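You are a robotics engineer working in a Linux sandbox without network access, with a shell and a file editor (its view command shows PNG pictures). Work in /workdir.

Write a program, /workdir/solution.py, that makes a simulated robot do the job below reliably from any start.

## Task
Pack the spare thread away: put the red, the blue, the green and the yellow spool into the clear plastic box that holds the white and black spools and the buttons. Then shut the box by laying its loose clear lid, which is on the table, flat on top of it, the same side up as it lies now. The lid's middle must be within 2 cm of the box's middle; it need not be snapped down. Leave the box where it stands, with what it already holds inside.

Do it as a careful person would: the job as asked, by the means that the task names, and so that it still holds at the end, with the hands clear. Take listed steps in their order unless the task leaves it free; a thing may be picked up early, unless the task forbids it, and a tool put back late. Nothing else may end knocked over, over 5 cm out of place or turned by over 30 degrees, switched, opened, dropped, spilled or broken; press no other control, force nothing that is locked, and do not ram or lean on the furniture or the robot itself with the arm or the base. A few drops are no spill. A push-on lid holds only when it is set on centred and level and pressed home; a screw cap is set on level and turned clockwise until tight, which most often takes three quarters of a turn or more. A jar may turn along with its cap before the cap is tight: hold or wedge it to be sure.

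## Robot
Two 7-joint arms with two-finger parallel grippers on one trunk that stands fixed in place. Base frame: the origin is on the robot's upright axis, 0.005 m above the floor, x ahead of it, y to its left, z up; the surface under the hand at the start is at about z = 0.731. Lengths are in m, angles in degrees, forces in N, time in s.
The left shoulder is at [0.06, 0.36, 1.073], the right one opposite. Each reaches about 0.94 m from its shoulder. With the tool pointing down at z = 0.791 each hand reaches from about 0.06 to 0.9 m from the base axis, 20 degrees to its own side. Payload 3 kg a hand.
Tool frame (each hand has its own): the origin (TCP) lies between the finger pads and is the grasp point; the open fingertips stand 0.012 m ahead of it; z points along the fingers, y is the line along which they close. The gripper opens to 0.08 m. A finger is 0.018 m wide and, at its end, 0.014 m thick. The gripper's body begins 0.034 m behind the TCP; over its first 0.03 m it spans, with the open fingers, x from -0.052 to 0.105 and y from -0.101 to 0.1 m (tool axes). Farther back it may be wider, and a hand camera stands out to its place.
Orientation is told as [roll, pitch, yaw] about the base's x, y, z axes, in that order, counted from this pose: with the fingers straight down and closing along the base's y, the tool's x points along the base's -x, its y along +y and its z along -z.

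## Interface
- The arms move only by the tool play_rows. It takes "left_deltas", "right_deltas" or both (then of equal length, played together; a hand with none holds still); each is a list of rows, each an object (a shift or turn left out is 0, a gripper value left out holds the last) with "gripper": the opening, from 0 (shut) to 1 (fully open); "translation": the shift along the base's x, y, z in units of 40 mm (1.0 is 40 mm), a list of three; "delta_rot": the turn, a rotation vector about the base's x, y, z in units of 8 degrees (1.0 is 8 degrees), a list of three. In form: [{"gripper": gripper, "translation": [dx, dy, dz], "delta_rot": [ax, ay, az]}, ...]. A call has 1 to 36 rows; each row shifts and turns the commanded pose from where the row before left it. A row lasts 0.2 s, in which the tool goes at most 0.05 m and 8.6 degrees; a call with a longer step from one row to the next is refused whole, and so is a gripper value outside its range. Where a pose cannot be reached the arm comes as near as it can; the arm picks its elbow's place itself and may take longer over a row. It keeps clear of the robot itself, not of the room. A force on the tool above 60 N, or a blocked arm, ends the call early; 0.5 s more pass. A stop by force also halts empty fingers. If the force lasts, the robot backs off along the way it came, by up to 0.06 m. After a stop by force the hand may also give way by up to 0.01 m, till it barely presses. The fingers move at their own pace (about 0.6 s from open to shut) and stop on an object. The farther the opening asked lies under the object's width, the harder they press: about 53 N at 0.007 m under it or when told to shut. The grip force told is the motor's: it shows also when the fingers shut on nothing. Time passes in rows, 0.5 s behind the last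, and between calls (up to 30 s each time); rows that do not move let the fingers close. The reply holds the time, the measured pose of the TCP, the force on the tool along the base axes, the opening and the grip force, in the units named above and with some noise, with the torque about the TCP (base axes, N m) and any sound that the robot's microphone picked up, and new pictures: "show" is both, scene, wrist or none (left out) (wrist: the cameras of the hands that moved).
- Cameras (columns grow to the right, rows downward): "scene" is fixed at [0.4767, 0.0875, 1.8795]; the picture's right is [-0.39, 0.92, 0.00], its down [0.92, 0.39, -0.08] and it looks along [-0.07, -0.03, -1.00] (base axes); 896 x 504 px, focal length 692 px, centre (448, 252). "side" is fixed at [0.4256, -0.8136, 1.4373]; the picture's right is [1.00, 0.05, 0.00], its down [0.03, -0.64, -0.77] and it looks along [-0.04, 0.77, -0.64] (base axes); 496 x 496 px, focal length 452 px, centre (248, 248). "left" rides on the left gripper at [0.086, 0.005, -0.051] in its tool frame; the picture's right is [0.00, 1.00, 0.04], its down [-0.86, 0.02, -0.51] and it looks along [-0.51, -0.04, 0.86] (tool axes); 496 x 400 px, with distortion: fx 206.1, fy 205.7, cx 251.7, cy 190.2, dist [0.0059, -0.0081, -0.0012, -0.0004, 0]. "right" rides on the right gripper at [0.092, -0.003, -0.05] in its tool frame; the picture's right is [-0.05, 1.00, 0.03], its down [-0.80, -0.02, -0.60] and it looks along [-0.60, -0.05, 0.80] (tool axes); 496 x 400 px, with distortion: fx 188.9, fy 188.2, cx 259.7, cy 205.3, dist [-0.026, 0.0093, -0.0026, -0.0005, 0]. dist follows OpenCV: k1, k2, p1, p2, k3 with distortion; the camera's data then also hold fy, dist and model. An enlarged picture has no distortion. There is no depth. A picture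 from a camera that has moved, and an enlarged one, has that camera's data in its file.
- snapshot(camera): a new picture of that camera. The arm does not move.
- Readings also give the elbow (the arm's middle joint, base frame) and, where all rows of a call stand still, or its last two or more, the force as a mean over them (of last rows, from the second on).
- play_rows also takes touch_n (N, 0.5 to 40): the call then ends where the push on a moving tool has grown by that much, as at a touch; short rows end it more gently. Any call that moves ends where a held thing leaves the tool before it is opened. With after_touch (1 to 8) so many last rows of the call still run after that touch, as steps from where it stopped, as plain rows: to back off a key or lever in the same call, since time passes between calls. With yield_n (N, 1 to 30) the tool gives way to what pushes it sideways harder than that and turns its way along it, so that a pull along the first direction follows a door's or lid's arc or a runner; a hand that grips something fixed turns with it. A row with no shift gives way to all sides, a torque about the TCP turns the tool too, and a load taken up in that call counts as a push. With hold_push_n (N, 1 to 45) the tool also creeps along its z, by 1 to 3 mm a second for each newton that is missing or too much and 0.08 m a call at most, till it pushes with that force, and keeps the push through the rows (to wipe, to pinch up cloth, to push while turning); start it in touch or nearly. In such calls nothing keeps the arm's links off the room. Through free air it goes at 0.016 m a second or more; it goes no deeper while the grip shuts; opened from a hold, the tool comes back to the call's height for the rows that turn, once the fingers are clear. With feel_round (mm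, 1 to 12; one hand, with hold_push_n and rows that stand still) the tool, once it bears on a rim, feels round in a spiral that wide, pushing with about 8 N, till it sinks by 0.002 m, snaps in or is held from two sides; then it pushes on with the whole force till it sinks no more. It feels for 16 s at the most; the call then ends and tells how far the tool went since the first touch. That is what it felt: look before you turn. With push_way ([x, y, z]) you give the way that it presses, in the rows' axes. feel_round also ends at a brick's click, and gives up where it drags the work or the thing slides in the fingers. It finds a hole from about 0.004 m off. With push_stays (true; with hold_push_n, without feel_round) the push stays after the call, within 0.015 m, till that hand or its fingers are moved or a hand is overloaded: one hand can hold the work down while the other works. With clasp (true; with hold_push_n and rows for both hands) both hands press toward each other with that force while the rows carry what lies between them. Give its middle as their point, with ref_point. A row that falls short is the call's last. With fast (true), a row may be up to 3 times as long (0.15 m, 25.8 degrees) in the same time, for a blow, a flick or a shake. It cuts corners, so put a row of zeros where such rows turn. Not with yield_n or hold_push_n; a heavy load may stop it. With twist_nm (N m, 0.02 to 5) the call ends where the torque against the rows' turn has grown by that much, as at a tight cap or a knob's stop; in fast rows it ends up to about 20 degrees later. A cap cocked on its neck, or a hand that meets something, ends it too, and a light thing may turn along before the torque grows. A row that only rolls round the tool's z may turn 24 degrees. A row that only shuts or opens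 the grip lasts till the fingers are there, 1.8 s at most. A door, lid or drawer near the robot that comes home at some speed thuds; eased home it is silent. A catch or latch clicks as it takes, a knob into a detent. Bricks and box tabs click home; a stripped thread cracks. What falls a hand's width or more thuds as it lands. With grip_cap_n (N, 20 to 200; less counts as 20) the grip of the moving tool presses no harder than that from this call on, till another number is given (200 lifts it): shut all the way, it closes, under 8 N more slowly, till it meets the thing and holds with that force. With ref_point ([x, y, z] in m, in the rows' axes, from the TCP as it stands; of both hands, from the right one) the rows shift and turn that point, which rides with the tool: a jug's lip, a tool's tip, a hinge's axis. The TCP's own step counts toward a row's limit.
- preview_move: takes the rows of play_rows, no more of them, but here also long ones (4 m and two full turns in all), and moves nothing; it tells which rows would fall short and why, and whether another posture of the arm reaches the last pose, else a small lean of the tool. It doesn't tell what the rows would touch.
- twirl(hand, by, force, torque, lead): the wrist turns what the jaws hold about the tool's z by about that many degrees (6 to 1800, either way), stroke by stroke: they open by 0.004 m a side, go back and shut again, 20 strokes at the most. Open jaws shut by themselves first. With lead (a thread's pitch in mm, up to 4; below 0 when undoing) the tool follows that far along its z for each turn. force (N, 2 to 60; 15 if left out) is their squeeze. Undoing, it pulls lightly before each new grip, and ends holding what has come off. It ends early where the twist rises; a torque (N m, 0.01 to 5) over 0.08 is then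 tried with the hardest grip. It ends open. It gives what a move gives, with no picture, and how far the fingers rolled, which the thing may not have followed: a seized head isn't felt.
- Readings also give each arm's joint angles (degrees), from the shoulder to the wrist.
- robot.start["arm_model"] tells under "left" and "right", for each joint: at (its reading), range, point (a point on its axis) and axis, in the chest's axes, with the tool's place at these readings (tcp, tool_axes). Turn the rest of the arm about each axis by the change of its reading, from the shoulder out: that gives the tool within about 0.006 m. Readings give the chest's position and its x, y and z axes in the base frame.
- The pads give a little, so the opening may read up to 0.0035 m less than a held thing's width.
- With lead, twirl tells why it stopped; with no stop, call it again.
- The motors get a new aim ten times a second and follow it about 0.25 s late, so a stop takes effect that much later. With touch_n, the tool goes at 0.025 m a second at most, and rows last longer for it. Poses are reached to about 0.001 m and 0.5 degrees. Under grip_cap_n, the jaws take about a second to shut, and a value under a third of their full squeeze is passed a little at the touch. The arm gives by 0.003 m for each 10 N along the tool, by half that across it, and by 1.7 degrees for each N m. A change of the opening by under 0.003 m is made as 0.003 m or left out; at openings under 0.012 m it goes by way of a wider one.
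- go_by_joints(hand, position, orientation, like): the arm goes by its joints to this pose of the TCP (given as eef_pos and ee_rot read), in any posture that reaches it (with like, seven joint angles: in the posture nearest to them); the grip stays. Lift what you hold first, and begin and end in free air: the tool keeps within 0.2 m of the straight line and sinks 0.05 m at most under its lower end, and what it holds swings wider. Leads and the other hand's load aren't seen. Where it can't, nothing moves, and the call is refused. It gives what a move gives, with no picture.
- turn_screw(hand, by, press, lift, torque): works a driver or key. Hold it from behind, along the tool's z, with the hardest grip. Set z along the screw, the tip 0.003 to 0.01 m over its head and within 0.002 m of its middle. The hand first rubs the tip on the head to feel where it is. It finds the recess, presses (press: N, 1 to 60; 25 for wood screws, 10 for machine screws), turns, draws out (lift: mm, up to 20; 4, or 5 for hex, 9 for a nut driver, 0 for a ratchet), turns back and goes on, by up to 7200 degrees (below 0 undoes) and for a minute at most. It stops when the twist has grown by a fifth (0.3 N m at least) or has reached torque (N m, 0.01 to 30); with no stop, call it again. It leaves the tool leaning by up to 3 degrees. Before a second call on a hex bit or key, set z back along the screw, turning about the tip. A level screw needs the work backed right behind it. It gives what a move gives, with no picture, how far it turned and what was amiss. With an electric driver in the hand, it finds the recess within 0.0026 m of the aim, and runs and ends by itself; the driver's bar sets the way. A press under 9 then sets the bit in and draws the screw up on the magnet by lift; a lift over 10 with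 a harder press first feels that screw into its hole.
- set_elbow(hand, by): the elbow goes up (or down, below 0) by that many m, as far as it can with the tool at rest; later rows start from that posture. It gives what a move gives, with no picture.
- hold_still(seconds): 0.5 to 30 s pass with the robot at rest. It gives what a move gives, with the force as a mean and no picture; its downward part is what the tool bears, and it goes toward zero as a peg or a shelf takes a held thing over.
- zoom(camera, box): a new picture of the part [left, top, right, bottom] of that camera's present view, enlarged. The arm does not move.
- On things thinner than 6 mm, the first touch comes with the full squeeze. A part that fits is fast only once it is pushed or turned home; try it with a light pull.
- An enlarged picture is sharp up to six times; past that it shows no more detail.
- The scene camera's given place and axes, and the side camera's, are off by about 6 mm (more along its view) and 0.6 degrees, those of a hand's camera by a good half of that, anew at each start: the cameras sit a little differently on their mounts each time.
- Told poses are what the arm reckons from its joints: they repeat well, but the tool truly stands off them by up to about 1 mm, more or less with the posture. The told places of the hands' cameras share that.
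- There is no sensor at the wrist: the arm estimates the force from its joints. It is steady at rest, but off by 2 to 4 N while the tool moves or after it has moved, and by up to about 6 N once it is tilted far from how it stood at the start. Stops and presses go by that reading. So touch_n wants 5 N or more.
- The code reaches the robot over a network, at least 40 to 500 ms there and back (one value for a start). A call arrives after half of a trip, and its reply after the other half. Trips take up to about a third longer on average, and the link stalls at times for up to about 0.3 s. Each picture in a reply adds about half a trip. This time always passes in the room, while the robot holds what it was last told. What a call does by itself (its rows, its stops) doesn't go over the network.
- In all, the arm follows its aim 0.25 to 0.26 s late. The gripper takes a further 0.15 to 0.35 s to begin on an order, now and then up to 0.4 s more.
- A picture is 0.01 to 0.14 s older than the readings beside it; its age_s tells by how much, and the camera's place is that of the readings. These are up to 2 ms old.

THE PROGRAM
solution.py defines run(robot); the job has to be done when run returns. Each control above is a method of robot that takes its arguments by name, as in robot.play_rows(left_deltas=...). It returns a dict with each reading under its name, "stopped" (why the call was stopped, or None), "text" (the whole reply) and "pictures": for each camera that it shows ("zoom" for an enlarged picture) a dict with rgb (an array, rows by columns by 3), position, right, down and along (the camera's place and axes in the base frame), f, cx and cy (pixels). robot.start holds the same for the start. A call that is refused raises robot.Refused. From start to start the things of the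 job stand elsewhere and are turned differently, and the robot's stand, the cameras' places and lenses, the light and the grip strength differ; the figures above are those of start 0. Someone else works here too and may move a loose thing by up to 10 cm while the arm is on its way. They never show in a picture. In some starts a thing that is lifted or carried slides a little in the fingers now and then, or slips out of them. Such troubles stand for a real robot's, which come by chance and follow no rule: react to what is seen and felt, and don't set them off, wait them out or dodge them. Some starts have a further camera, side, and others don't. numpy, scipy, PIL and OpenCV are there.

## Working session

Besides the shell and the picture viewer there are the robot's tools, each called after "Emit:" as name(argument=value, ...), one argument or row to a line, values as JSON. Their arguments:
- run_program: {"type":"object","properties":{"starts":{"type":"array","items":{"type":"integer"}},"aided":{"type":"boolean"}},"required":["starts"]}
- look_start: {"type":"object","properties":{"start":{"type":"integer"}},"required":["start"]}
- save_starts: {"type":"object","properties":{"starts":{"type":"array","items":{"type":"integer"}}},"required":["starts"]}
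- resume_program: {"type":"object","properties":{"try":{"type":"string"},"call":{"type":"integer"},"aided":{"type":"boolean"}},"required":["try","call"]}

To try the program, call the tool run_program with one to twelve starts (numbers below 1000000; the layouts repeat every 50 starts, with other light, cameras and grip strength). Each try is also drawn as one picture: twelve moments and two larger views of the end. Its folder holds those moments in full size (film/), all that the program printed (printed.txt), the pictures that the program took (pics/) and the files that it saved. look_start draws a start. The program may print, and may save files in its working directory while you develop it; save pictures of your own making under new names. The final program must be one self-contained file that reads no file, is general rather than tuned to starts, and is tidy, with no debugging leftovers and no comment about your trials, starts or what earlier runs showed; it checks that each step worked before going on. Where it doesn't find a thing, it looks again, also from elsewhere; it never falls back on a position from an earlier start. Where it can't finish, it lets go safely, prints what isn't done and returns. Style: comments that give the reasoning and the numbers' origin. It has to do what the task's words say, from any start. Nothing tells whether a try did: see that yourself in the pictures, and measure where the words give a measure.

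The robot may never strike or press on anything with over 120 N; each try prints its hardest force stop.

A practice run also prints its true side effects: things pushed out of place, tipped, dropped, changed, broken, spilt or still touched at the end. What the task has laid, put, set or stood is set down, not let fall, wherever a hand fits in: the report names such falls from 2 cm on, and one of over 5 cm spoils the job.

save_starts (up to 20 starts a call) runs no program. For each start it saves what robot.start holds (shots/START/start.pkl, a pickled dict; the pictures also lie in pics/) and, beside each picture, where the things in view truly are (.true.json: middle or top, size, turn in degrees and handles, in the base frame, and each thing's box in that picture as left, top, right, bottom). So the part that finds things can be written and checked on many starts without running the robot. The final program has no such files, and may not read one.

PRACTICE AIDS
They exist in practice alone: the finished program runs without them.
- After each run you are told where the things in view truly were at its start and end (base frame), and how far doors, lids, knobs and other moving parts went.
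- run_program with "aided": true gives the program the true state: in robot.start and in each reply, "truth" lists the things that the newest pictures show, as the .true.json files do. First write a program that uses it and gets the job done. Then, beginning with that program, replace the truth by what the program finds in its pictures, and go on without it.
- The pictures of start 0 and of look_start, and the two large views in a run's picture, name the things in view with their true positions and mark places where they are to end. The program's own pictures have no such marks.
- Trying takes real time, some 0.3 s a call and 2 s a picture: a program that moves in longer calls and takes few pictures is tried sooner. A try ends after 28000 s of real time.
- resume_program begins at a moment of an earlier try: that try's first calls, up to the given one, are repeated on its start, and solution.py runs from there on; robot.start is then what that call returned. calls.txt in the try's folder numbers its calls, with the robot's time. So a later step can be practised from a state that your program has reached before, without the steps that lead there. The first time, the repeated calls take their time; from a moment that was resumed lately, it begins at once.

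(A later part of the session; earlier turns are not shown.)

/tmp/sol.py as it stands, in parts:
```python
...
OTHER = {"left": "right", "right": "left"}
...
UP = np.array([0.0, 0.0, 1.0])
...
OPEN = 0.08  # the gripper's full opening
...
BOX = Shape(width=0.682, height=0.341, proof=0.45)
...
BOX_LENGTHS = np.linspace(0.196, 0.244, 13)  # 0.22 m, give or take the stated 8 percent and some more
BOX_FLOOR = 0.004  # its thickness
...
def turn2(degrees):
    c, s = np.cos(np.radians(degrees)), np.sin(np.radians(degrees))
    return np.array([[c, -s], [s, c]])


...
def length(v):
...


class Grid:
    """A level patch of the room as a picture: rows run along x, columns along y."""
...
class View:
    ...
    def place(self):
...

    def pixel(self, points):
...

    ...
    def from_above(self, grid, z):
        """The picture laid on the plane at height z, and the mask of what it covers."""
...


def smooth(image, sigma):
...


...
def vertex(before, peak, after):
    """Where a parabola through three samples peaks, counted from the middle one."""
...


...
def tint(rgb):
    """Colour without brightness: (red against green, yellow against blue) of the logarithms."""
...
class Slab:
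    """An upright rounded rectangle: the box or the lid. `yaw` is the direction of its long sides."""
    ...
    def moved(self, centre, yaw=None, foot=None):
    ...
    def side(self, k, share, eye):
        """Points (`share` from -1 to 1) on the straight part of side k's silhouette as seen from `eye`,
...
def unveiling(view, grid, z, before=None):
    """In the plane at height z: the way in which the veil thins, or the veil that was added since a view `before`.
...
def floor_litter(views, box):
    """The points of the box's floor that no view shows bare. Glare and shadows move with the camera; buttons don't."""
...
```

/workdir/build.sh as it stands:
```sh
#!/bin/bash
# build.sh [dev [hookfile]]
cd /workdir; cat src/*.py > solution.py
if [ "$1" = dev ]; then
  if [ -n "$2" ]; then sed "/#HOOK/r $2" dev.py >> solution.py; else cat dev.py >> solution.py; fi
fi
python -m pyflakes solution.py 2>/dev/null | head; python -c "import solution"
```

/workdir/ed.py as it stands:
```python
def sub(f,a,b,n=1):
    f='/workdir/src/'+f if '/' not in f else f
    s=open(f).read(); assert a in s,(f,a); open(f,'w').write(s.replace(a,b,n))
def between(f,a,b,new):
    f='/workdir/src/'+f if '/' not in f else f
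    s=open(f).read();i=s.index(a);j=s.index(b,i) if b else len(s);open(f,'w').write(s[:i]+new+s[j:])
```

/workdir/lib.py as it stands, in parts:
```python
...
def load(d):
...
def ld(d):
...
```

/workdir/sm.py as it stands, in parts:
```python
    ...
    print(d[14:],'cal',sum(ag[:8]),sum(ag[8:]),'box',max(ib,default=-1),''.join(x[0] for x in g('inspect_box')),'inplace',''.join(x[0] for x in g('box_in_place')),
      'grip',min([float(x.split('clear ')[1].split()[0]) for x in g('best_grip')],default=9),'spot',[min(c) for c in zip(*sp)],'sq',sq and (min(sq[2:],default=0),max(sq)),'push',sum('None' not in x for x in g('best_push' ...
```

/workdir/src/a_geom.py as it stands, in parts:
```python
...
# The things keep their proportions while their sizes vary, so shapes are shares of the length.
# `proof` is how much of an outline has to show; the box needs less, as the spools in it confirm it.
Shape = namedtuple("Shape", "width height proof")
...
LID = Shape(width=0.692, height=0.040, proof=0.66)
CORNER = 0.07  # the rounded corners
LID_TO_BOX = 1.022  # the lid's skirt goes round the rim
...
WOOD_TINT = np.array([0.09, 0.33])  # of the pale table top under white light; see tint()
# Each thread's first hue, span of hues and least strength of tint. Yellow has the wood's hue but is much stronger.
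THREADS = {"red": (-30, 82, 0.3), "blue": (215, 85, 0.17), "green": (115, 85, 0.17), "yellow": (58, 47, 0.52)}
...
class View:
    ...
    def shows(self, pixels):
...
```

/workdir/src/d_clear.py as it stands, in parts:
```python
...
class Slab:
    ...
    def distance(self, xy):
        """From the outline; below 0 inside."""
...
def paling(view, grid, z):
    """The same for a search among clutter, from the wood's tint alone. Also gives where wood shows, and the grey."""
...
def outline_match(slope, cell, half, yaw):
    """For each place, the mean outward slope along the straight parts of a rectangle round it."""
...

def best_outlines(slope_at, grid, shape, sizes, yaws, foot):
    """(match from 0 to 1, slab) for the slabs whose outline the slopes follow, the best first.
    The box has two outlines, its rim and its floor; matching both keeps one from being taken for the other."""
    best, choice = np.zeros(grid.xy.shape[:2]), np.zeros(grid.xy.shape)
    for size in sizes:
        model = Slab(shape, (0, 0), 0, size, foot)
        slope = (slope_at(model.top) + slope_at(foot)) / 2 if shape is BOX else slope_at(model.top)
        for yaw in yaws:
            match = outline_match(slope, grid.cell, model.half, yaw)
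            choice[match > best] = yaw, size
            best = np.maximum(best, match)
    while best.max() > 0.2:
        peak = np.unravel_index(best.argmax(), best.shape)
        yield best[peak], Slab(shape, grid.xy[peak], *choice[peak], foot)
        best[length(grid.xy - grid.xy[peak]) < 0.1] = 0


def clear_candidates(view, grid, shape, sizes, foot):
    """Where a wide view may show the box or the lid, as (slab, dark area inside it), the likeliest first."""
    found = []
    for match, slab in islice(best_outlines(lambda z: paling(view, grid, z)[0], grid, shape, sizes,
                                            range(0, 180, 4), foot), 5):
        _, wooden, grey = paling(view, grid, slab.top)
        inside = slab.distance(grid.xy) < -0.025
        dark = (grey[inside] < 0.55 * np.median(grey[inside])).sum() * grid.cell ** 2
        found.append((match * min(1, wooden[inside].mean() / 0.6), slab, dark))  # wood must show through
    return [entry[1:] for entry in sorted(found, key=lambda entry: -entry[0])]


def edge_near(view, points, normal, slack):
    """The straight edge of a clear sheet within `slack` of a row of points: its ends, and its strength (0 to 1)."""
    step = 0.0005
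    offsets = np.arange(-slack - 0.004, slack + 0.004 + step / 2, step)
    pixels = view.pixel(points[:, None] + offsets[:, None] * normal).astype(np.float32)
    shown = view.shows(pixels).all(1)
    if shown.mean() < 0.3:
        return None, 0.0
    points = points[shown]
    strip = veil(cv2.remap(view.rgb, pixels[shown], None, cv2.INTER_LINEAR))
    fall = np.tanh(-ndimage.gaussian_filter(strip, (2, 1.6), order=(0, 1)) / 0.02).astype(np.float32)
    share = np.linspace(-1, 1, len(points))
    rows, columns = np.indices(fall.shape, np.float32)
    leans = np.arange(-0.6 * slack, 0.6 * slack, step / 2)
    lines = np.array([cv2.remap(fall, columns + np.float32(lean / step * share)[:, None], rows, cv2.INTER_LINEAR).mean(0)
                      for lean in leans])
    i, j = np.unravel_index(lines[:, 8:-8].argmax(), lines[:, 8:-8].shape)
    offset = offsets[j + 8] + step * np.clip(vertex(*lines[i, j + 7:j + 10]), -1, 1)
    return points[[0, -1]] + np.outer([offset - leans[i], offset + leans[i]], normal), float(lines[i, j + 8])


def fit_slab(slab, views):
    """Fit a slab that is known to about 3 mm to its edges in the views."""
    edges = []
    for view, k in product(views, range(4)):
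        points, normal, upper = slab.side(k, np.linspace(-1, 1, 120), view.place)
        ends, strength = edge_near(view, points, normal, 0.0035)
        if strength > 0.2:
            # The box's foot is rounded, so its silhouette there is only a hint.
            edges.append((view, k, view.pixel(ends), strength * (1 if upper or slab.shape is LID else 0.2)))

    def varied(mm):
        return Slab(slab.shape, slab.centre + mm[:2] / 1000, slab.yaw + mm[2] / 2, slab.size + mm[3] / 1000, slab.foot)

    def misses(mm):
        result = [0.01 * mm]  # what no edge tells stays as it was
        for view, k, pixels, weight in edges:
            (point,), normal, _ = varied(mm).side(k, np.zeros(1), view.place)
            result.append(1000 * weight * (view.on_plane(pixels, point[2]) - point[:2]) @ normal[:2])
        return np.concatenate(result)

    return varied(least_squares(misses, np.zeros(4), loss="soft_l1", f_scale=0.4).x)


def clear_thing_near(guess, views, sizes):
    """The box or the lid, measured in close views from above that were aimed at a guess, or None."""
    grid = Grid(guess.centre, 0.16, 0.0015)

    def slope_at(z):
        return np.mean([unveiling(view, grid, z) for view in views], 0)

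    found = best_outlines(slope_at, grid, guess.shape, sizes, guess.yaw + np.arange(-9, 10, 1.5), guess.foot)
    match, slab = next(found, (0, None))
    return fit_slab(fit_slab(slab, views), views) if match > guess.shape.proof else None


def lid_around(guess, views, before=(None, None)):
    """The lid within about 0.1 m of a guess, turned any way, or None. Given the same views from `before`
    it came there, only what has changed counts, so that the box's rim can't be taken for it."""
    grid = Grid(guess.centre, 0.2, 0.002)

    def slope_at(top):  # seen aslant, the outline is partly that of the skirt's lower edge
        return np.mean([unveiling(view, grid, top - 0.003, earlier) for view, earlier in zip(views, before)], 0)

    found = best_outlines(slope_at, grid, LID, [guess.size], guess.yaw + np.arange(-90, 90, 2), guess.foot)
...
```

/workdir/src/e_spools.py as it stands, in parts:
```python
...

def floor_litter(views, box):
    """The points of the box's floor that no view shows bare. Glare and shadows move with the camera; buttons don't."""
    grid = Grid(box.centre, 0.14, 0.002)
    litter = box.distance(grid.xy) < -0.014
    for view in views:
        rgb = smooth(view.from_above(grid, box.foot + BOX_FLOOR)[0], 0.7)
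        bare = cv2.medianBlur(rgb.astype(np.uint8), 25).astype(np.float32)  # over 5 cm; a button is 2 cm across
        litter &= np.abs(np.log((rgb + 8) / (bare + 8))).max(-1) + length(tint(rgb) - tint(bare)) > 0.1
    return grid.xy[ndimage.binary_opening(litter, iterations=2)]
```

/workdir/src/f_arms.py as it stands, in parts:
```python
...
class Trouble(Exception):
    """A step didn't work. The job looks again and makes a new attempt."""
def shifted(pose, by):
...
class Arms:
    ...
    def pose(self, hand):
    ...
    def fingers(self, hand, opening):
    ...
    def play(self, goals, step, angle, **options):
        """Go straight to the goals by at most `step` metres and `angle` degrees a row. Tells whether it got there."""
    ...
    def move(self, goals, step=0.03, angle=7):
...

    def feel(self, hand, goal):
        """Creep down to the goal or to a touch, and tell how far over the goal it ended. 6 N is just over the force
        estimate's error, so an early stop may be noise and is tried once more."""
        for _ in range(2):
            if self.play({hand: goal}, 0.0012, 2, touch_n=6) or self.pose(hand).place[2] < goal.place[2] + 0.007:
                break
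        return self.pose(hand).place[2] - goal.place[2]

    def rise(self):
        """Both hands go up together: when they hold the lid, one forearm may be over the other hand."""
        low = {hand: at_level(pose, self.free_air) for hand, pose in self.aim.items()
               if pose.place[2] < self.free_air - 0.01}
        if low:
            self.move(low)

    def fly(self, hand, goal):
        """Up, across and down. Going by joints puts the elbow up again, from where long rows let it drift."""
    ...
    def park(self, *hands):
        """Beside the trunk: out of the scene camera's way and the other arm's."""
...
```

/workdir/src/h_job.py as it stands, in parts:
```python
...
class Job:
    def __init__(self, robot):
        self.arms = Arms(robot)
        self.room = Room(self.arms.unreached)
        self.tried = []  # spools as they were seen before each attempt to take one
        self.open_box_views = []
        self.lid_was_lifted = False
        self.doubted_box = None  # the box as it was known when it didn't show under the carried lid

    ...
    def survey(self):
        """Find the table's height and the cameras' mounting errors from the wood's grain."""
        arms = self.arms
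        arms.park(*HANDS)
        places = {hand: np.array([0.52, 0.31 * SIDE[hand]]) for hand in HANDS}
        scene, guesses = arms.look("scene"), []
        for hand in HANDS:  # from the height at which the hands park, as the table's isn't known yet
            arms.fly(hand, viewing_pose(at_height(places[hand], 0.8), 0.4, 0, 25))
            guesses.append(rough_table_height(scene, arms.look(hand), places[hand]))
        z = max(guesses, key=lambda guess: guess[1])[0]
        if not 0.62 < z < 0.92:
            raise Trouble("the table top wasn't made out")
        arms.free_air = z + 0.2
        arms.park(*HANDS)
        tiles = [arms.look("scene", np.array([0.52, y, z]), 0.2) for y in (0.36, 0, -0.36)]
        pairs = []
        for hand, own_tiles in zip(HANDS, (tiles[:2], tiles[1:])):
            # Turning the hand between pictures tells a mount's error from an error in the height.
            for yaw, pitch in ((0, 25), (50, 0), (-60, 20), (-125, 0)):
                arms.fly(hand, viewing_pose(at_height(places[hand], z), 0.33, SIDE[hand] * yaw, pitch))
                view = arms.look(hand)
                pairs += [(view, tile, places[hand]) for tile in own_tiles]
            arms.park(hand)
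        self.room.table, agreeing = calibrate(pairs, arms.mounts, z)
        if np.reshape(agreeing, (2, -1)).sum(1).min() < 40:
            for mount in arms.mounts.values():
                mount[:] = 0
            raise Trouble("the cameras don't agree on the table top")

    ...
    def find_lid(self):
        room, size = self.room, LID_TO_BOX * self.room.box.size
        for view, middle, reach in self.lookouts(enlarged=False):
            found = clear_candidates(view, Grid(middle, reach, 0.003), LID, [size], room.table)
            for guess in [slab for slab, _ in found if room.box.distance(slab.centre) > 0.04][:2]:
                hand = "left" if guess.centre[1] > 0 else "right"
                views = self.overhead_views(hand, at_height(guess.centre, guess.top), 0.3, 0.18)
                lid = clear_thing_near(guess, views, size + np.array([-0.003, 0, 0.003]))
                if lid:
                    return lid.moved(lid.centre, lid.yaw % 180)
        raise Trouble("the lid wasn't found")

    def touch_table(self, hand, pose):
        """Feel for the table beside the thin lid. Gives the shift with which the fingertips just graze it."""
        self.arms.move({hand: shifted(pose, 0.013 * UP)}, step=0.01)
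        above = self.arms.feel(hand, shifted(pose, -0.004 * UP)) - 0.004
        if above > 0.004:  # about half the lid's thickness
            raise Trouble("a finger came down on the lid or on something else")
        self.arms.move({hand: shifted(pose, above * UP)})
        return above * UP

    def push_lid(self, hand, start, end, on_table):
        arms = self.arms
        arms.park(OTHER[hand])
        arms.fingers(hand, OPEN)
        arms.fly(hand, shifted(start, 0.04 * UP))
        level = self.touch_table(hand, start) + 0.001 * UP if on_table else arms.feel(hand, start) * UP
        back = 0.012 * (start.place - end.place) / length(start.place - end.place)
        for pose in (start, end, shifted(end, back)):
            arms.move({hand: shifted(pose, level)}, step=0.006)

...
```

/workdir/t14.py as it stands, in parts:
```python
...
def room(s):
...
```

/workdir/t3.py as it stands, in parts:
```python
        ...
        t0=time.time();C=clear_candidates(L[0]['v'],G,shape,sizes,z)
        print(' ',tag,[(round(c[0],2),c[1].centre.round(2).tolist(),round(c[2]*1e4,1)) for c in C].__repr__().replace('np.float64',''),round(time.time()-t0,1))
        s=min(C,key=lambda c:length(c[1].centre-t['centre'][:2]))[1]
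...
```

View /workdir/pics/v.png

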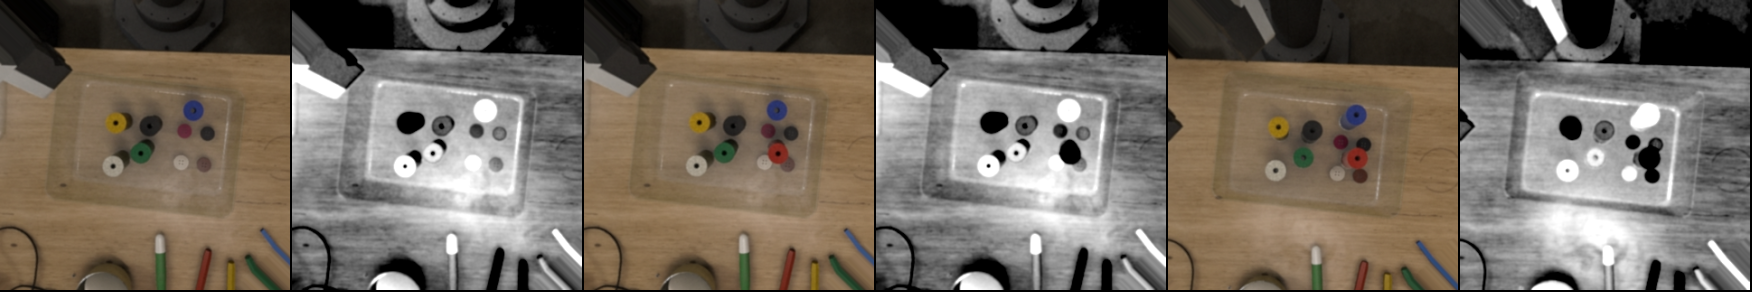

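```bash
cd /workdir; cat > ds.py <<'E'
from lib import *
import re
from t14 import room
def cases(pats=('009','010','013','014','015')):
    for d in sorted(sum([glob.glob(f'runs/{p}*') for p in pats],[])):
        L,z=ld(d);m,lid=room(int(d.split('start')[1])%50)
        B=Slab(BOX,m.box.centre,m.box.yaw,m.box.size+.0007,z);lid=lid.moved(lid.centre,foot=z)
        I=[i for i,l in enumerate(L) if l['tag']=='find_lid' and l['cam']!='scene' and length(l['v'].place[:2]-lid.centre)<.06]
        yield d[5:],L,z,B,[L[15]['v'],L[16]['v']],lid,[L[i]['v'] for i in I[:2]]
E
cat > t18.py <<'E'
from ds import *
def prof(v,S,k,z):
    p,n,u=S.side(k,np.linspace(-1,1,120),v.place);p[:,2]=z;o=np.arange(-.012,.0121,.0005)
    px=v.pixel(p[:,None]+o[:,None]*n).astype(np.float32)
    return np.log(cv2.remap(v.rgb,px,None,cv2.INTER_LINEAR)+8)
D={'rim':[],'floor':[],'lid':[]};N=[];names=[]
for n,L,z,B,V,lid,W in cases():
    def st(v,S,k,zz):
        P=prof(v,S,k,zz);return np.median(P[:,16:22].mean(1)-P[:,27:33].mean(1),0)
    D['rim'].append([st(v,B,k,B.top-.001) for v in V for k in range(4)]);D['floor'].append([st(v,B,k,z+.002) for v in V for k in range(4)]);names.append(n)
    if len(W)==2: D['lid'].append([st(v,lid,k,lid.top-.001) for v in W for k in range(4)])
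    X=np.concatenate([(lambda P:P[:,43:49].mean(1)-P[:,32:38].mean(1))(prof(v,B,k,B.top)) for v in V for k in range(4)]);X=X[np.abs(X).max(1)<.2];N.append(np.cov(X.T))
pickle.dump((D,N,names),open('/tmp/steps.pkl','wb'))
E
python t18.py; cat > t19.py <<'E'
import pickle,numpy as np
np.set_printoptions(precision=3,suppress=True,linewidth=170)
D,N,names=pickle.load(open('/tmp/steps.pkl','rb'));C=np.mean(N,0)
e,v=np.linalg.eigh(C);print(np.sqrt(e),v.T)
for k in D: X=np.array(D[k]).reshape(-1,3);print(k,X.mean(0),X.std(0))
def ev(w,k):
    w=np.array(w,float);s=np.array(D[k])@w/np.sqrt(w@C@w);return s
for w in([-.6,0,1],[-1,0,1],[-1,1,0],[-1,.5,.5],[-1,.8,0],[-1,.5,.3],[-1,0,.6],[-1,0,.8],[-1,0,0]):
    print(w,'noise %.4f'%np.sqrt(np.array(w)@C@w),*[f"{k}: {np.percentile(ev(w,k),[2,10,50]).round(1)} worstrun {np.tanh(ev(w,k)/2).mean(1).min():.2f}" for k in D])
W=np.random.default_rng(0).normal(size=(20000,3))@np.linalg.cholesky(np.linalg.inv(C)).T
for k in D:
    sc=[np.sort(np.tanh(ev(w,k)/2).mean(1))[:4].mean() for w in W];w=W[np.argmax(sc)];print(k,w/np.abs(w).max(),max(sc))
E
python t19.py
```

```text
[0.007 0.015 0.081] [[ 0.603 -0.776  0.186]
 [-0.63  -0.321  0.707]
 [-0.489 -0.544 -0.682]]
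rim [-0.001  0.016  0.081] [0.208 0.211 0.219]
floor [0.065 0.086 0.14 ] [0.044 0.046 0.052]
lid [0.179 0.216 0.315] [0.32  0.321 0.306]
[-0.6, 0, 1] noise 0.0353 rim: [-2.1 -1.1  1.7] worstrun -0.28 floor: [1.5 2.  2.8] worstrun 0.70 lid: [2.  2.5 4.7] worstrun 0.87
[-1, 0, 1] noise 0.0254 rim: [-1.5  0.1  3.1] worstrun 0.21 floor: [1.3 2.  2.9] worstrun 0.52 lid: [0.7 2.5 5.4] worstrun 0.80
[-1, 1, 0] noise 0.0120 rim: [-3.9 -1.9  1.6] worstrun -0.88 floor: [0.3 1.  1.6] worstrun 0.43 lid: [0.  1.3 3. ] worstrun 0.60
[-1, 0.5, 0.5] noise 0.0171 rim: [-1.4 -0.4  2.7] worstrun 0.11 floor: [1.  1.9 2.8] worstrun 0.54 lid: [0.7 2.8 5.2] worstrun 0.82
[-1, 0.8, 0] noise 0.0114 rim: [-12.9  -4.8   1.7] worstrun -0.98 floor: [-0.9 -0.5  0.3] worstrun -0.13 lid: [-13.6 -10.5   2.3] worstrun -0.13
[-1, 0.5, 0.3] noise 0.0123 rim: [-10.9  -1.9   3.4] worstrun -0.64 floor: [0.2 0.7 1.6] worstrun 0.26 lid: [-11.6  -8.3   4.8] worstrun 0.46
[-1, 0, 0.6] noise 0.0173 rim: [-17.5  -1.3   3.8] worstrun -0.24 floor: [-0.5  0.1  1.1] worstrun 0.09 lid: [-17.2 -13.7   4.7] worstrun 0.45
[-1, 0, 0.8] noise 0.0186 rim: [-5.9 -0.   3.7] worstrun 0.26 floor: [1.  1.5 2.6] worstrun 0.37 lid: [-7.1 -4.8  5.8] worstrun 0.50
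[-1, 0, 0] noise 0.0409 rim: [-18.7  -3.3   1.2] worstrun -0.86 floor: [-4.  -2.6 -1.6] worstrun -0.73 lid: [-20.8 -18.4  -0.3] worstrun -0.58
rim [-1.    -0.24   0.931] 0.3791499983894859
floor [-0.581 -0.152  1.   ] 0.7819098384450757
lid [-0.985  0.105  1.   ] 0.962517812328959
```

```bash
cd /workdir; cat > t20.py <<'E'
from ds import *
WH=np.array([[.6,-.78,.19],[-.63,-.32,.71],[.49,.54,.68]])/np.array([.007,.015,.06])[:,None]
def cslope(v,g,z):
    rgb,cov=v.from_above(g,z);c=np.log(smooth(rgb,.7)+8)@WH.T
    s=np.stack(np.gradient(c,g.cell,axis=(0,1)),-1)
    return np.float32(s*(cov/np.maximum(np.sqrt((s**2).sum((2,3))),SAT))[...,None,None])
def om(slope,cell,half,yaw):
    total=0
    for k in(0,1):
        normal,along=turn2(yaw+90*k).T;r=int(.83*half[1-k]/cell);line=np.zeros((2*r+1,2*r+1),np.float32)
        np.add.at(line,tuple(np.round(np.outer(along,np.arange(-r,r+1))).astype(int)+r),1/(2*r+1))
        m=cv2.filter2D(np.float32(slope[...,0]*normal[0]+slope[...,1]*normal[1]),-1,line,borderType=cv2.BORDER_CONSTANT)
        for sg in(1,-1): total=total+ndimage.shift(sg*m if m.ndim==2 else length(m),-sg*half[k]*normal/cell,order=1)/4
    return total
SAT=700
for n,L,z,B,V,lid,W in cases():
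    g=Grid(B.centre,.16,.0015);fl=np.mean([unveiling(v,g,z) for v in V],0);t0=time.time();R={'f':[],'fr':[]}
    for size in BOX_LENGTHS:
        M=Slab(BOX,(0,0),0,size,z);rs=[cslope(v,g,M.top-.001) for v in V]
        for yaw in B.yaw+np.array([-2.2,-.7,.8]):
            f=om(fl,g.cell,M.half-.001,yaw);r=np.mean([om(s,g.cell,M.half,yaw) for s in rs],0)
            for k,S in(('f',f),('fr',(f+r)/2)):
                p=np.unravel_index(S.argmax(),S.shape);far=(length(g.xy-B.centre)>.006)|(abs(size-B.size)>.009)
                R[k].append((S.max(),*((g.xy[p]-B.centre)*1000),(size-B.size)*1000,S[far].max()))
    print(n[4:],*[f'{k} {max(v)[0]:.2f}/{max(x[4] for x in v):.2f} {np.round(max(v)[1:4])}' for k,v in R.items()])
E
python t20.py
```

```text
start0 f 0.98/0.65 [ 0.  2. -2.] fr 0.92/0.59 [0. 0. 2.]
start1 f 0.98/0.67 [ 0.  0. -1.] fr 0.93/0.62 [ 0.  0. -1.]
start1 f 0.98/0.67 [ 0.  0. -1.] fr 0.93/0.61 [-1.  0. -1.]
start18 f 0.99/0.68 [-1.  0. -1.] fr 0.96/0.61 [-1. -2. -1.]
start2 f 0.99/0.77 [ 0. -2. -1.] fr 0.90/0.62 [ 0. -0. -1.]
start21 f 0.95/0.63 [0. 2. 2.] fr 0.88/0.58 [0. 2. 2.]
start23 f 0.99/0.64 [2. 0. 0.] fr 0.96/0.61 [-0.  0.  0.]
start6 f 0.95/0.63 [0. 0. 1.] fr 0.91/0.60 [0. 0. 1.]
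start2 f 0.99/0.77 [ 0. -2. -1.] fr 0.90/0.62 [ 0. -0. -1.]
start23 f 0.99/0.63 [2. 0. 0.] fr 0.95/0.62 [-0.  0.  0.]
start3 f 0.98/0.66 [-0. -0. -2.] fr 0.96/0.68 [-0. -0. -2.]
start4 f 0.91/0.66 [0. 2. 1.] fr 0.93/0.60 [0. 2. 1.]
start5 f 0.95/0.72 [0. 3. 1.] fr 0.92/0.59 [0. 2. 1.]
start6 f 0.93/0.60 [0. 0. 1.] fr 0.90/0.58 [0. 0. 1.]
start10 f 0.97/0.71 [0. 0. 1.] fr 0.90/0.63 [0. 0. 1.]
start11 f 0.99/0.71 [-1.  1.  0.] fr 0.91/0.59 [-1.  1.  0.]
start56 f 0.96/0.69 [0. 0. 1.] fr 0.80/0.58 [-2.  0. -3.]
start7 f 0.97/0.62 [-0.  0.  2.] fr 0.93/0.60 [-0.  0.  2.]
start71 f 0.98/0.66 [0. 2. 2.] fr 0.94/0.64 [ 0.  2. -2.]
start73 f 0.99/0.60 [-0.  2.  0.] fr 0.97/0.64 [-0.  0.  0.]
start8 f 0.98/0.78 [2. 0. 0.] fr 0.96/0.69 [2. 0. 0.]
start9 f 0.98/0.62 [ 0.  0. -2.] fr 0.85/0.56 [ 0.  2. -2.]
start12 f 0.97/0.65 [-0. -0.  1.] fr 0.93/0.60 [-0. -2.  1.]
start13 f 0.97/0.78 [0. 0. 1.] fr 0.96/0.66 [0. 0. 1.]
start14 f 0.98/0.66 [-0. -0. -1.] fr 0.90/0.64 [-0. -0. -1.]
start15 f 0.98/0.70 [-1.  0.  0.] fr 0.90/0.61 [-1.  0.  0.]
start16 f 0.98/0.76 [2. 2. 0.] fr 0.95/0.65 [2. 2. 0.]
start17 f 0.96/0.76 [0. 2. 1.] fr 0.85/0.55 [0. 0. 1.]
start19 f 0.98/0.67 [-2.  2.  1.] fr 0.90/0.59 [-2.  2.  1.]
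start20 f 0.98/0.78 [ 0.  0. -1.] fr 0.96/0.64 [ 0.  0. -1.]
```

```bash
cd /workdir; python - <<'E'
from ed import *
d='d_clear.py'
between(d,'def edge_near','def fit_slab','''def edge_near(view, points, normal):
    """The straight edge within 3.5 mm of a row of points: its ends, and its strength from 0 to 1.
    The box's walls may be paler or darker than the wood, so any colour step counts that is the same all along."""
    step = 0.0005
    offsets = np.arange(-15, 16) * step  # 8 more at either end for the filter
    pixels = view.pixel(points[:, None] + offsets[:, None] * normal).astype(np.float32)
    shown = view.shows(pixels).all(1)
    if shown.mean() < 0.3:
        return None, 0.0
    strip = np.log(cv2.remap(view.rgb, pixels[shown], None, cv2.INTER_LINEAR) + 8) @ UNLIKE_GRAIN.T
    slope = ndimage.gaussian_filter(strip, (2, 1.6, 0), order=(0, 1, 0))
    slope = np.float32(slope / np.hypot(length(slope), 0.7)[..., None])  # a glint counts no more than a plain edge
    rows, columns = np.indices(slope.shape[:2], np.float32)
    tilt = np.linspace(-1, 1, len(rows), dtype=np.float32)[:, None]
    leans = np.arange(-4, 4.5, 0.5, dtype=np.float32)
    lines = length([cv2.remap(slope, columns + lean * tilt, rows, cv2.INTER_LINEAR).mean(0) for lean in leans])
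    i, j = np.unravel_index(lines[:, 8:-8].argmax(), lines[:, 8:-8].shape)
    offset = offsets[j + 8] + step * (np.clip(vertex(*lines[i, j + 7:j + 10]), -1, 1) + leans[i] * np.array([-1, 1]))
    return points[shown][[0, -1]] + np.outer(offset, normal), float(lines[i, j + 8])


''')
sub(d,'edge_near(view, points, normal, 0.0035)','edge_near(view, points, normal)')
between(d,'def best_outlines','def clear_candidates','''def best_outlines(slope, grid, shape, sizes, yaws, foot):
    """(match from 0 to 1, slab) for the slabs whose outline the slopes follow, the best first."""
    best, choice = np.zeros(grid.xy.shape[:2]), np.zeros(grid.xy.shape)
    for yaw, size in product(yaws, sizes):
        match = outline_match(slope, grid.cell, Slab(shape, (0, 0), yaw, size, foot).half, yaw)
        choice[match > best] = yaw, size
        best = np.maximum(best, match)
    while best.max() > 0.2:
        peak = np.unravel_index(best.argmax(), best.shape)
        yield best[peak], Slab(shape, grid.xy[peak], *choice[peak], foot)
        best[length(grid.xy - grid.xy[peak]) < 0.1] = 0


''')
between(d,'def clear_candidates','def edge_near','''def clear_candidates(view, grid, shape, sizes, foot):
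    """Where a wide view may show the box or the lid, as (slab, dark area inside it), the likeliest first.
    Top and foot are matched together, which keeps the box's rim from being taken for its floor."""
    top = foot + shape.height * np.mean(sizes)
    slope, wooden, grey = paling(view, grid, top)
    slope = (slope + paling(view, grid, foot)[0]) / 2
    found = []
    for match, slab in islice(best_outlines(slope, grid, shape, sizes, range(0, 180, 4), foot), 5):
        inside = slab.distance(grid.xy) < -0.025
        dark = (grey[inside] < 0.55 * np.median(grey[inside])).sum() * grid.cell ** 2
        found.append((match * min(1, wooden[inside].mean() / 0.6), slab, dark))  # wood must show through
    return [entry[1:] for entry in sorted(found, key=itemgetter(0), reverse=True)]


''')
between(d,'def clear_thing_near',None,'''def clear_thing_near(guess, views, sizes):
    """The box or the lid, measured in close views from above that were aimed at a guess, or None.
    The search goes by the level sheet, the box's floor or the lid's top, which is paler than the wood in any light."""
    grid = Grid(guess.centre, 0.16, 0.0015)
    slope = np.mean([unveiling(view, grid, guess.foot if guess.shape is BOX else guess.top) for view in views], 0)
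    found = best_outlines(slope, grid, guess.shape, sizes, guess.yaw + np.arange(-9, 10, 1.5), guess.foot)
    match, slab = next(found, (0, None))
    return fit_slab(slab, views) if match > 0.72 else None


def lid_around(guess, views, before=(None, None)):
    """The lid within about 0.1 m of a guess, turned any way, or None. Given the same views from `before`
    it came there, only what has changed counts, so that the box's rim can't be taken for it."""
    grid = Grid(guess.centre, 0.2, 0.002)
    level = guess.top - 0.003  # seen aslant, the outline is partly that of the skirt's lower edge
    slope = np.mean([unveiling(view, grid, level, earlier) for view, earlier in zip(views, before)], 0)
    found = best_outlines(slope, grid, LID, [guess.size], guess.yaw + np.arange(-90, 90, 2), guess.foot)
    match, lid = next(found, (0, None))
    return lid if match > 0.55 else None
''')
between('a_geom.py','# `proof` is','CORNER =','''Shape = namedtuple("Shape", "width height")
BOX = Shape(width=0.682, height=0.341)
LID = Shape(width=0.692, height=0.040)
''')
sub('a_geom.py',"# Each thread's first hue",'''# The three main directions in which the wood's (logarithmic) colour varies, each divided by how much it does.
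UNLIKE_GRAIN = np.array([[0.6, -0.78, 0.19], [-0.63, -0.32, 0.71], [0.49, 0.54, 0.68]]) / [[0.007], [0.015], [0.07]]
# Each thread's first hue''')
E
cat > t21.py <<'E'
from ds import *
def e(s,B): return None if s is None else np.r_[(s.centre-B.centre)*1000,(s.yaw-B.yaw+90)%180-90,(s.size-B.size)*1000].round(1)
def busy(V,S):
    g=Grid(S.centre,.14,.002);ins=S.distance(g.xy)<-.035;P=floor_litter(V,S);return round((S.distance(P)<-.035).sum()/ins.sum(),3),[round(paling(v,g,S.top)[1][ins].mean(),2) for v in V]
E=[];F=[]
for n,L,z,B,V,lid,W in cases():
    g=Grid([.52,0],(.34,.75),.003)
    C=[s for s,d in clear_candidates(L[14]['v'],g,BOX,BOX_LENGTHS[1::2],z)[:3] if d>2e-4];b=clear_thing_near(C[0],V,BOX_LENGTHS);E.append(e(b,B))
    D=[(s,d) for s,d in clear_candidates(L[14]['v'],g,LID,[b.size*LID_TO_BOX],z) if B.distance(s.centre)>.04]
    l=len(W)==2 and clear_thing_near(D[0][0],W,b.size*LID_TO_BOX+np.array([-.003,0,.003]))
    if l:F.append(e(l,lid))
    print(n[9:],np.abs(e(C[0],B)[:3]).max(),E[-1],'| lid',np.abs(e(D[0][0],lid)[:3]).max(),[round(d*1e4) for s,d in D[:2]],l and F[-1],l and busy(W,l))
print(np.mean(E,0),np.std(E,0),np.mean(F,0),np.std(F,0))
print('tray',busy([L[40]['v'],L[41]['v']],Slab(LID,[.734,.392],90,.2,z)))
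E
python t21.py | sed 's/np.float64//g'
```

```text
0 1.0 [-0.   0.3 -0.5 -0. ] | lid 3.0 [0, 5] [-0.3 -0.5 -0.3  0.5] ((0.0), [(1.0), (0.99)])
1 2.0 [-0.4  0.4  0.5 -0.4] | lid 4.0 [0, 8] [ 0.7  0.5 -0.   1.2] ((0.002), [(0.98), (0.88)])
1 2.0 [-0.7  0.4  0.5 -0.6] | lid 4.0 [0, 8] [0.8 0.5 0.  0.9] ((0.0), [(0.94), (0.89)])
18 2.0 [-1.2 -0.7 -0.6 -1.1] | lid 5.0 [0, 0] [ 0.2  0.4 -0.5 -0.2] ((0.0), [(1.0), (0.97)])
2 2.0 [-1.  -0.  -0.2 -3. ] | lid 3.0 [0, 0] [0.8 0.1 0.4 0.2] ((0.0), [(1.0), (1.0)])
21 2.0 [ 0.8  0.7 -0.4  0. ] | lid 4.0 [0, 0] [ 0.7  0.5 -0.1  0.1] ((0.0), [(1.0), (0.99)])
23 2.0 [ 1.2  0.   0.2 -0.6] | lid 2.0 [0, 0] [-0.5 -0.1 -0.2  1.3] ((0.0), [(0.99), (0.98)])
6 7.0 [0.3 0.6 0.1 0. ] | lid 3.0 [0, 7] False False
2 2.0 [-0.7 -0.1 -0.3 -3.2] | lid 3.0 [0, 0] [1.  0.  0.5 0.2] ((0.0), [(0.99), (1.0)])
23 2.0 [ 0.3  0.1  0.2 -1.2] | lid 2.0 [0, 1] [-0.8 -0.  -0.3  1.2] ((0.0), [(0.99), (0.99)])
3 6.0 [ 0.5  0.5 -0.6 -0.5] | lid 2.0 [0, 4] [-0.3  0.3  0.4  0.7] ((0.0), [(1.0), (0.99)])
4 2.0 [-0.3  0.7  0.1  0.2] | lid 5.0 [0, 2] [0.2 0.1 0.3 0.8] ((0.0), [(1.0), (1.0)])
5 1.0 [-0.1  1.9 -0.2  0.1] | lid 3.0 [0, 62] [-0.5 -0.5  0.3  2. ] ((0.0), [(1.0), (0.98)])
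6 7.0 [0.3 0.5 0.  0. ] | lid 3.0 [0, 0] [ 0.2 -0.6  0.5  0.2] ((0.0), [(1.0), (0.99)])
10 2.0 [ 0.6  0.3 -0.1 -0.7] | lid 4.0 [0, 10] [ 0.1 -0.6 -0.1  0. ] ((0.0), [(1.0), (1.0)])
11 2.0 [-1.4  1.6 -0.4 -2. ] | lid 3.0 [0, 4] [-0.8 -0.4  0.5  1.3] ((0.0), [(1.0), (0.98)])
56 7.0 [-1.9 -0.8  0.  -2.2] | lid 3.0 [0, 5] [-0.3 -0.7  0.5 -0.4] ((0.0), [(1.0), (0.99)])
7 3.0 [ 0.4 -0.8 -0.1 -0.1] | lid 6.0 [0, 6] [-0.9 -0.7  0.4  1.7] ((0.0), [(0.99), (0.99)])
71 2.0 [ 0.5  0.3 -0.4 -0. ] | lid 4.0 [0, 1] [ 0.8  0.1 -0.5  1.4] ((0.0), [(0.99), (0.9)])
73 2.0 [ 0.4  0.8  0.5 -0.3] | lid 4.0 [0, 12] [0.9 0.3 0.  1.3] ((0.0), [(0.98), (0.99)])
8 2.0 [ 1.1  0.1  0.4 -0.3] | lid 4.0 [0, 8] [ 0.4 -0.1  0.4  0.4] ((0.0), [(1.0), (0.99)])
9 1.0 [-0.6  0.2  0.3 -2.9] | lid 3.0 [0, 7] [ 0.6 -0.7  0.  -0.1] ((0.0), [(0.99), (0.99)])
12 2.0 [-0.2 -0.8  0.  -0.5] | lid 6.0 [0, 7] [ 0.1  0.1 -0.5  0.3] ((0.0), [(0.78), (0.05)])
13 2.0 [-0.4 -0.3  0.4  0.1] | lid 3.0 [0, 12] [ 0.4 -0.5 -0.5  1.3] ((0.0), [(1.0), (0.98)])
14 2.0 [ 0.2 -0.4 -0.4  0.3] | lid 3.0 [0, 2] [-0.1 -0.2  0.2  0.6] ((0.0), [(0.99), (0.99)])
15 4.0 [-0.5 -0.1 -0.1 -0.2] | lid 7.0 [0, 8] [-0.1 -0.1 -0.4  0.6] ((0.0), [(1.0), (0.99)])
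16 1.0 [0.5 0.6 0.2 0.1] | lid 4.0 [0, 3] [-0.4  1.   0.2  1.3] ((0.0), [(1.0), (0.98)])
17 1.0 [-0.5 -0.2  0.1 -1. ] | lid 4.0 [0, 0] [ 0.3 -0.  -0.3  0.7] ((0.0), [(1.0), (0.98)])
19 5.0 [-1.3  2.2 -0.5 -1. ] | lid 6.0 [0, 6] [-0.6  0.9 -0.4  0.8] ((0.0), [(0.99), (0.96)])
20 1.0 [-0.5  0.7 -0.3 -1.8] | lid 1.0 [0, 3] False False
[-0.1533  0.29   -0.0533 -0.76  ] [0.7433 0.7115 0.3354 0.9885] [ 0.0929 -0.0321  0.0179  0.725 ] [0.5599 0.466  0.3556 0.6004]
tray ((0.81), [(0.39), (0.28)])
```

```bash
cd /workdir; python - <<'E'
from ed import *
between('e_spools.py','def floor_litter',None,'''def litter_in(slab, views, margin):
    """The points inside the box or the lid that no view shows bare, and their share of all points there.
    Glare and shadows move with the camera; buttons don't."""
    grid = Grid(slab.centre, 0.14, 0.002)
    litter = inside = slab.distance(grid.xy) < -margin
    for view in views:
        rgb = smooth(view.from_above(grid, slab.foot + BOX_FLOOR)[0], 0.7)
        bare = cv2.medianBlur(rgb.astype(np.uint8), 25).astype(np.float32)  # over 5 cm; a button is 2 cm across
        contrast = np.abs(np.log((rgb + 8) / (bare + 8))).max(-1) + length(tint(rgb) - tint(bare))
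        litter = litter & (contrast > 0.1)  # three times that of the wood's grain
    litter = ndimage.binary_opening(litter, iterations=2)
    return grid.xy[litter], litter.sum() / inside.sum()

''')
h='h_job.py'
sub(h,'floor_litter(views, box)','litter_in(box, views, 0.014)[0]')
sub(h,'''                lid = clear_thing_near(guess, views, size + np.array([-0.003, 0, 0.003]))
                if lid:''','''                lid = clear_thing_near(guess, views, size + 0.003 * np.arange(-2, 3))
                # A tray may have the same outline, but isn't bare. The margin leaves out what overhangs the table.
                if lid and litter_in(lid, views, 0.035)[1] < 0.25:''')
sub(h,'room.box.distance(slab.centre) > 0.04][:2]','room.box.distance(slab.centre) > 0.04][:3]')
between('f_arms.py','    def feel(self','    def rise','''    def feel(self, hand, goal, step=0.001):
        """Creep down to the goal or to a touch, and tell how far over the goal it ended. 6 N is just over the force
        estimate's error, so a stop that comes far too early may be noise, and it goes on once more."""
        for _ in range(2):
            if self.play({hand: goal}, step, 2, touch_n=6) or self.pose(hand).place[2] < goal.place[2] + 0.007:
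                break
        return self.pose(hand).place[2] - goal.place[2]

''')
between(h,'    def touch_table','    def push_lid','''    def touch_table(self, hand, pose):
        """Feel for the table beside the thin lid. Gives the shift with which the fingertips just graze it."""
        arms = self.arms
        arms.move({hand: shifted(pose, 0.013 * UP)}, step=0.01)
        above = arms.feel(hand, shifted(pose, -0.004 * UP), step=0.0005) - 0.004  # slowly, as nothing cushions it
        if above > 0.004:  # about half the lid's thickness
            raise Trouble("a finger came down on the lid or on something else")
        arms.move({hand: shifted(pose, above * UP)})
        return above * UP

''')
sub(h,'''        arms = self.arms
        arms.park(OTHER[hand])
        arms.fingers(hand, OPEN)
        arms.fly(hand, shifted(start, 0.04 * UP))
''','''        arms = self.arms
        if self.pushes >= 6:  # two make room and two centre the lid; if more don't help, they may do harm
            raise Trouble("pushing doesn't bring the lid where it should be")
        arms.park(OTHER[hand])
        arms.fingers(hand, OPEN)
        arms.fly(hand, shifted(start, 0.04 * UP))
        self.pushes += 1
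''')
sub(h,"        self.lid_was_lifted = False\n","        self.pushes = 0\n        self.lid_was_lifted = False\n")
sub('/workdir/sm.py',"[x.split(') ')[-1] for x in g('lid_around')]","[x[x.rfind('['):] for x in g('lid_around')][-1:],'match',min([float(re.search(r'outlines \\[([0-9.]*)',T[i-1]).group(1) or 0) for i,l in enumerate(T) if 'inspect_box True' in l or '] find_lid' in l])")
E
./build.sh dev
```

```text
(no output)
```

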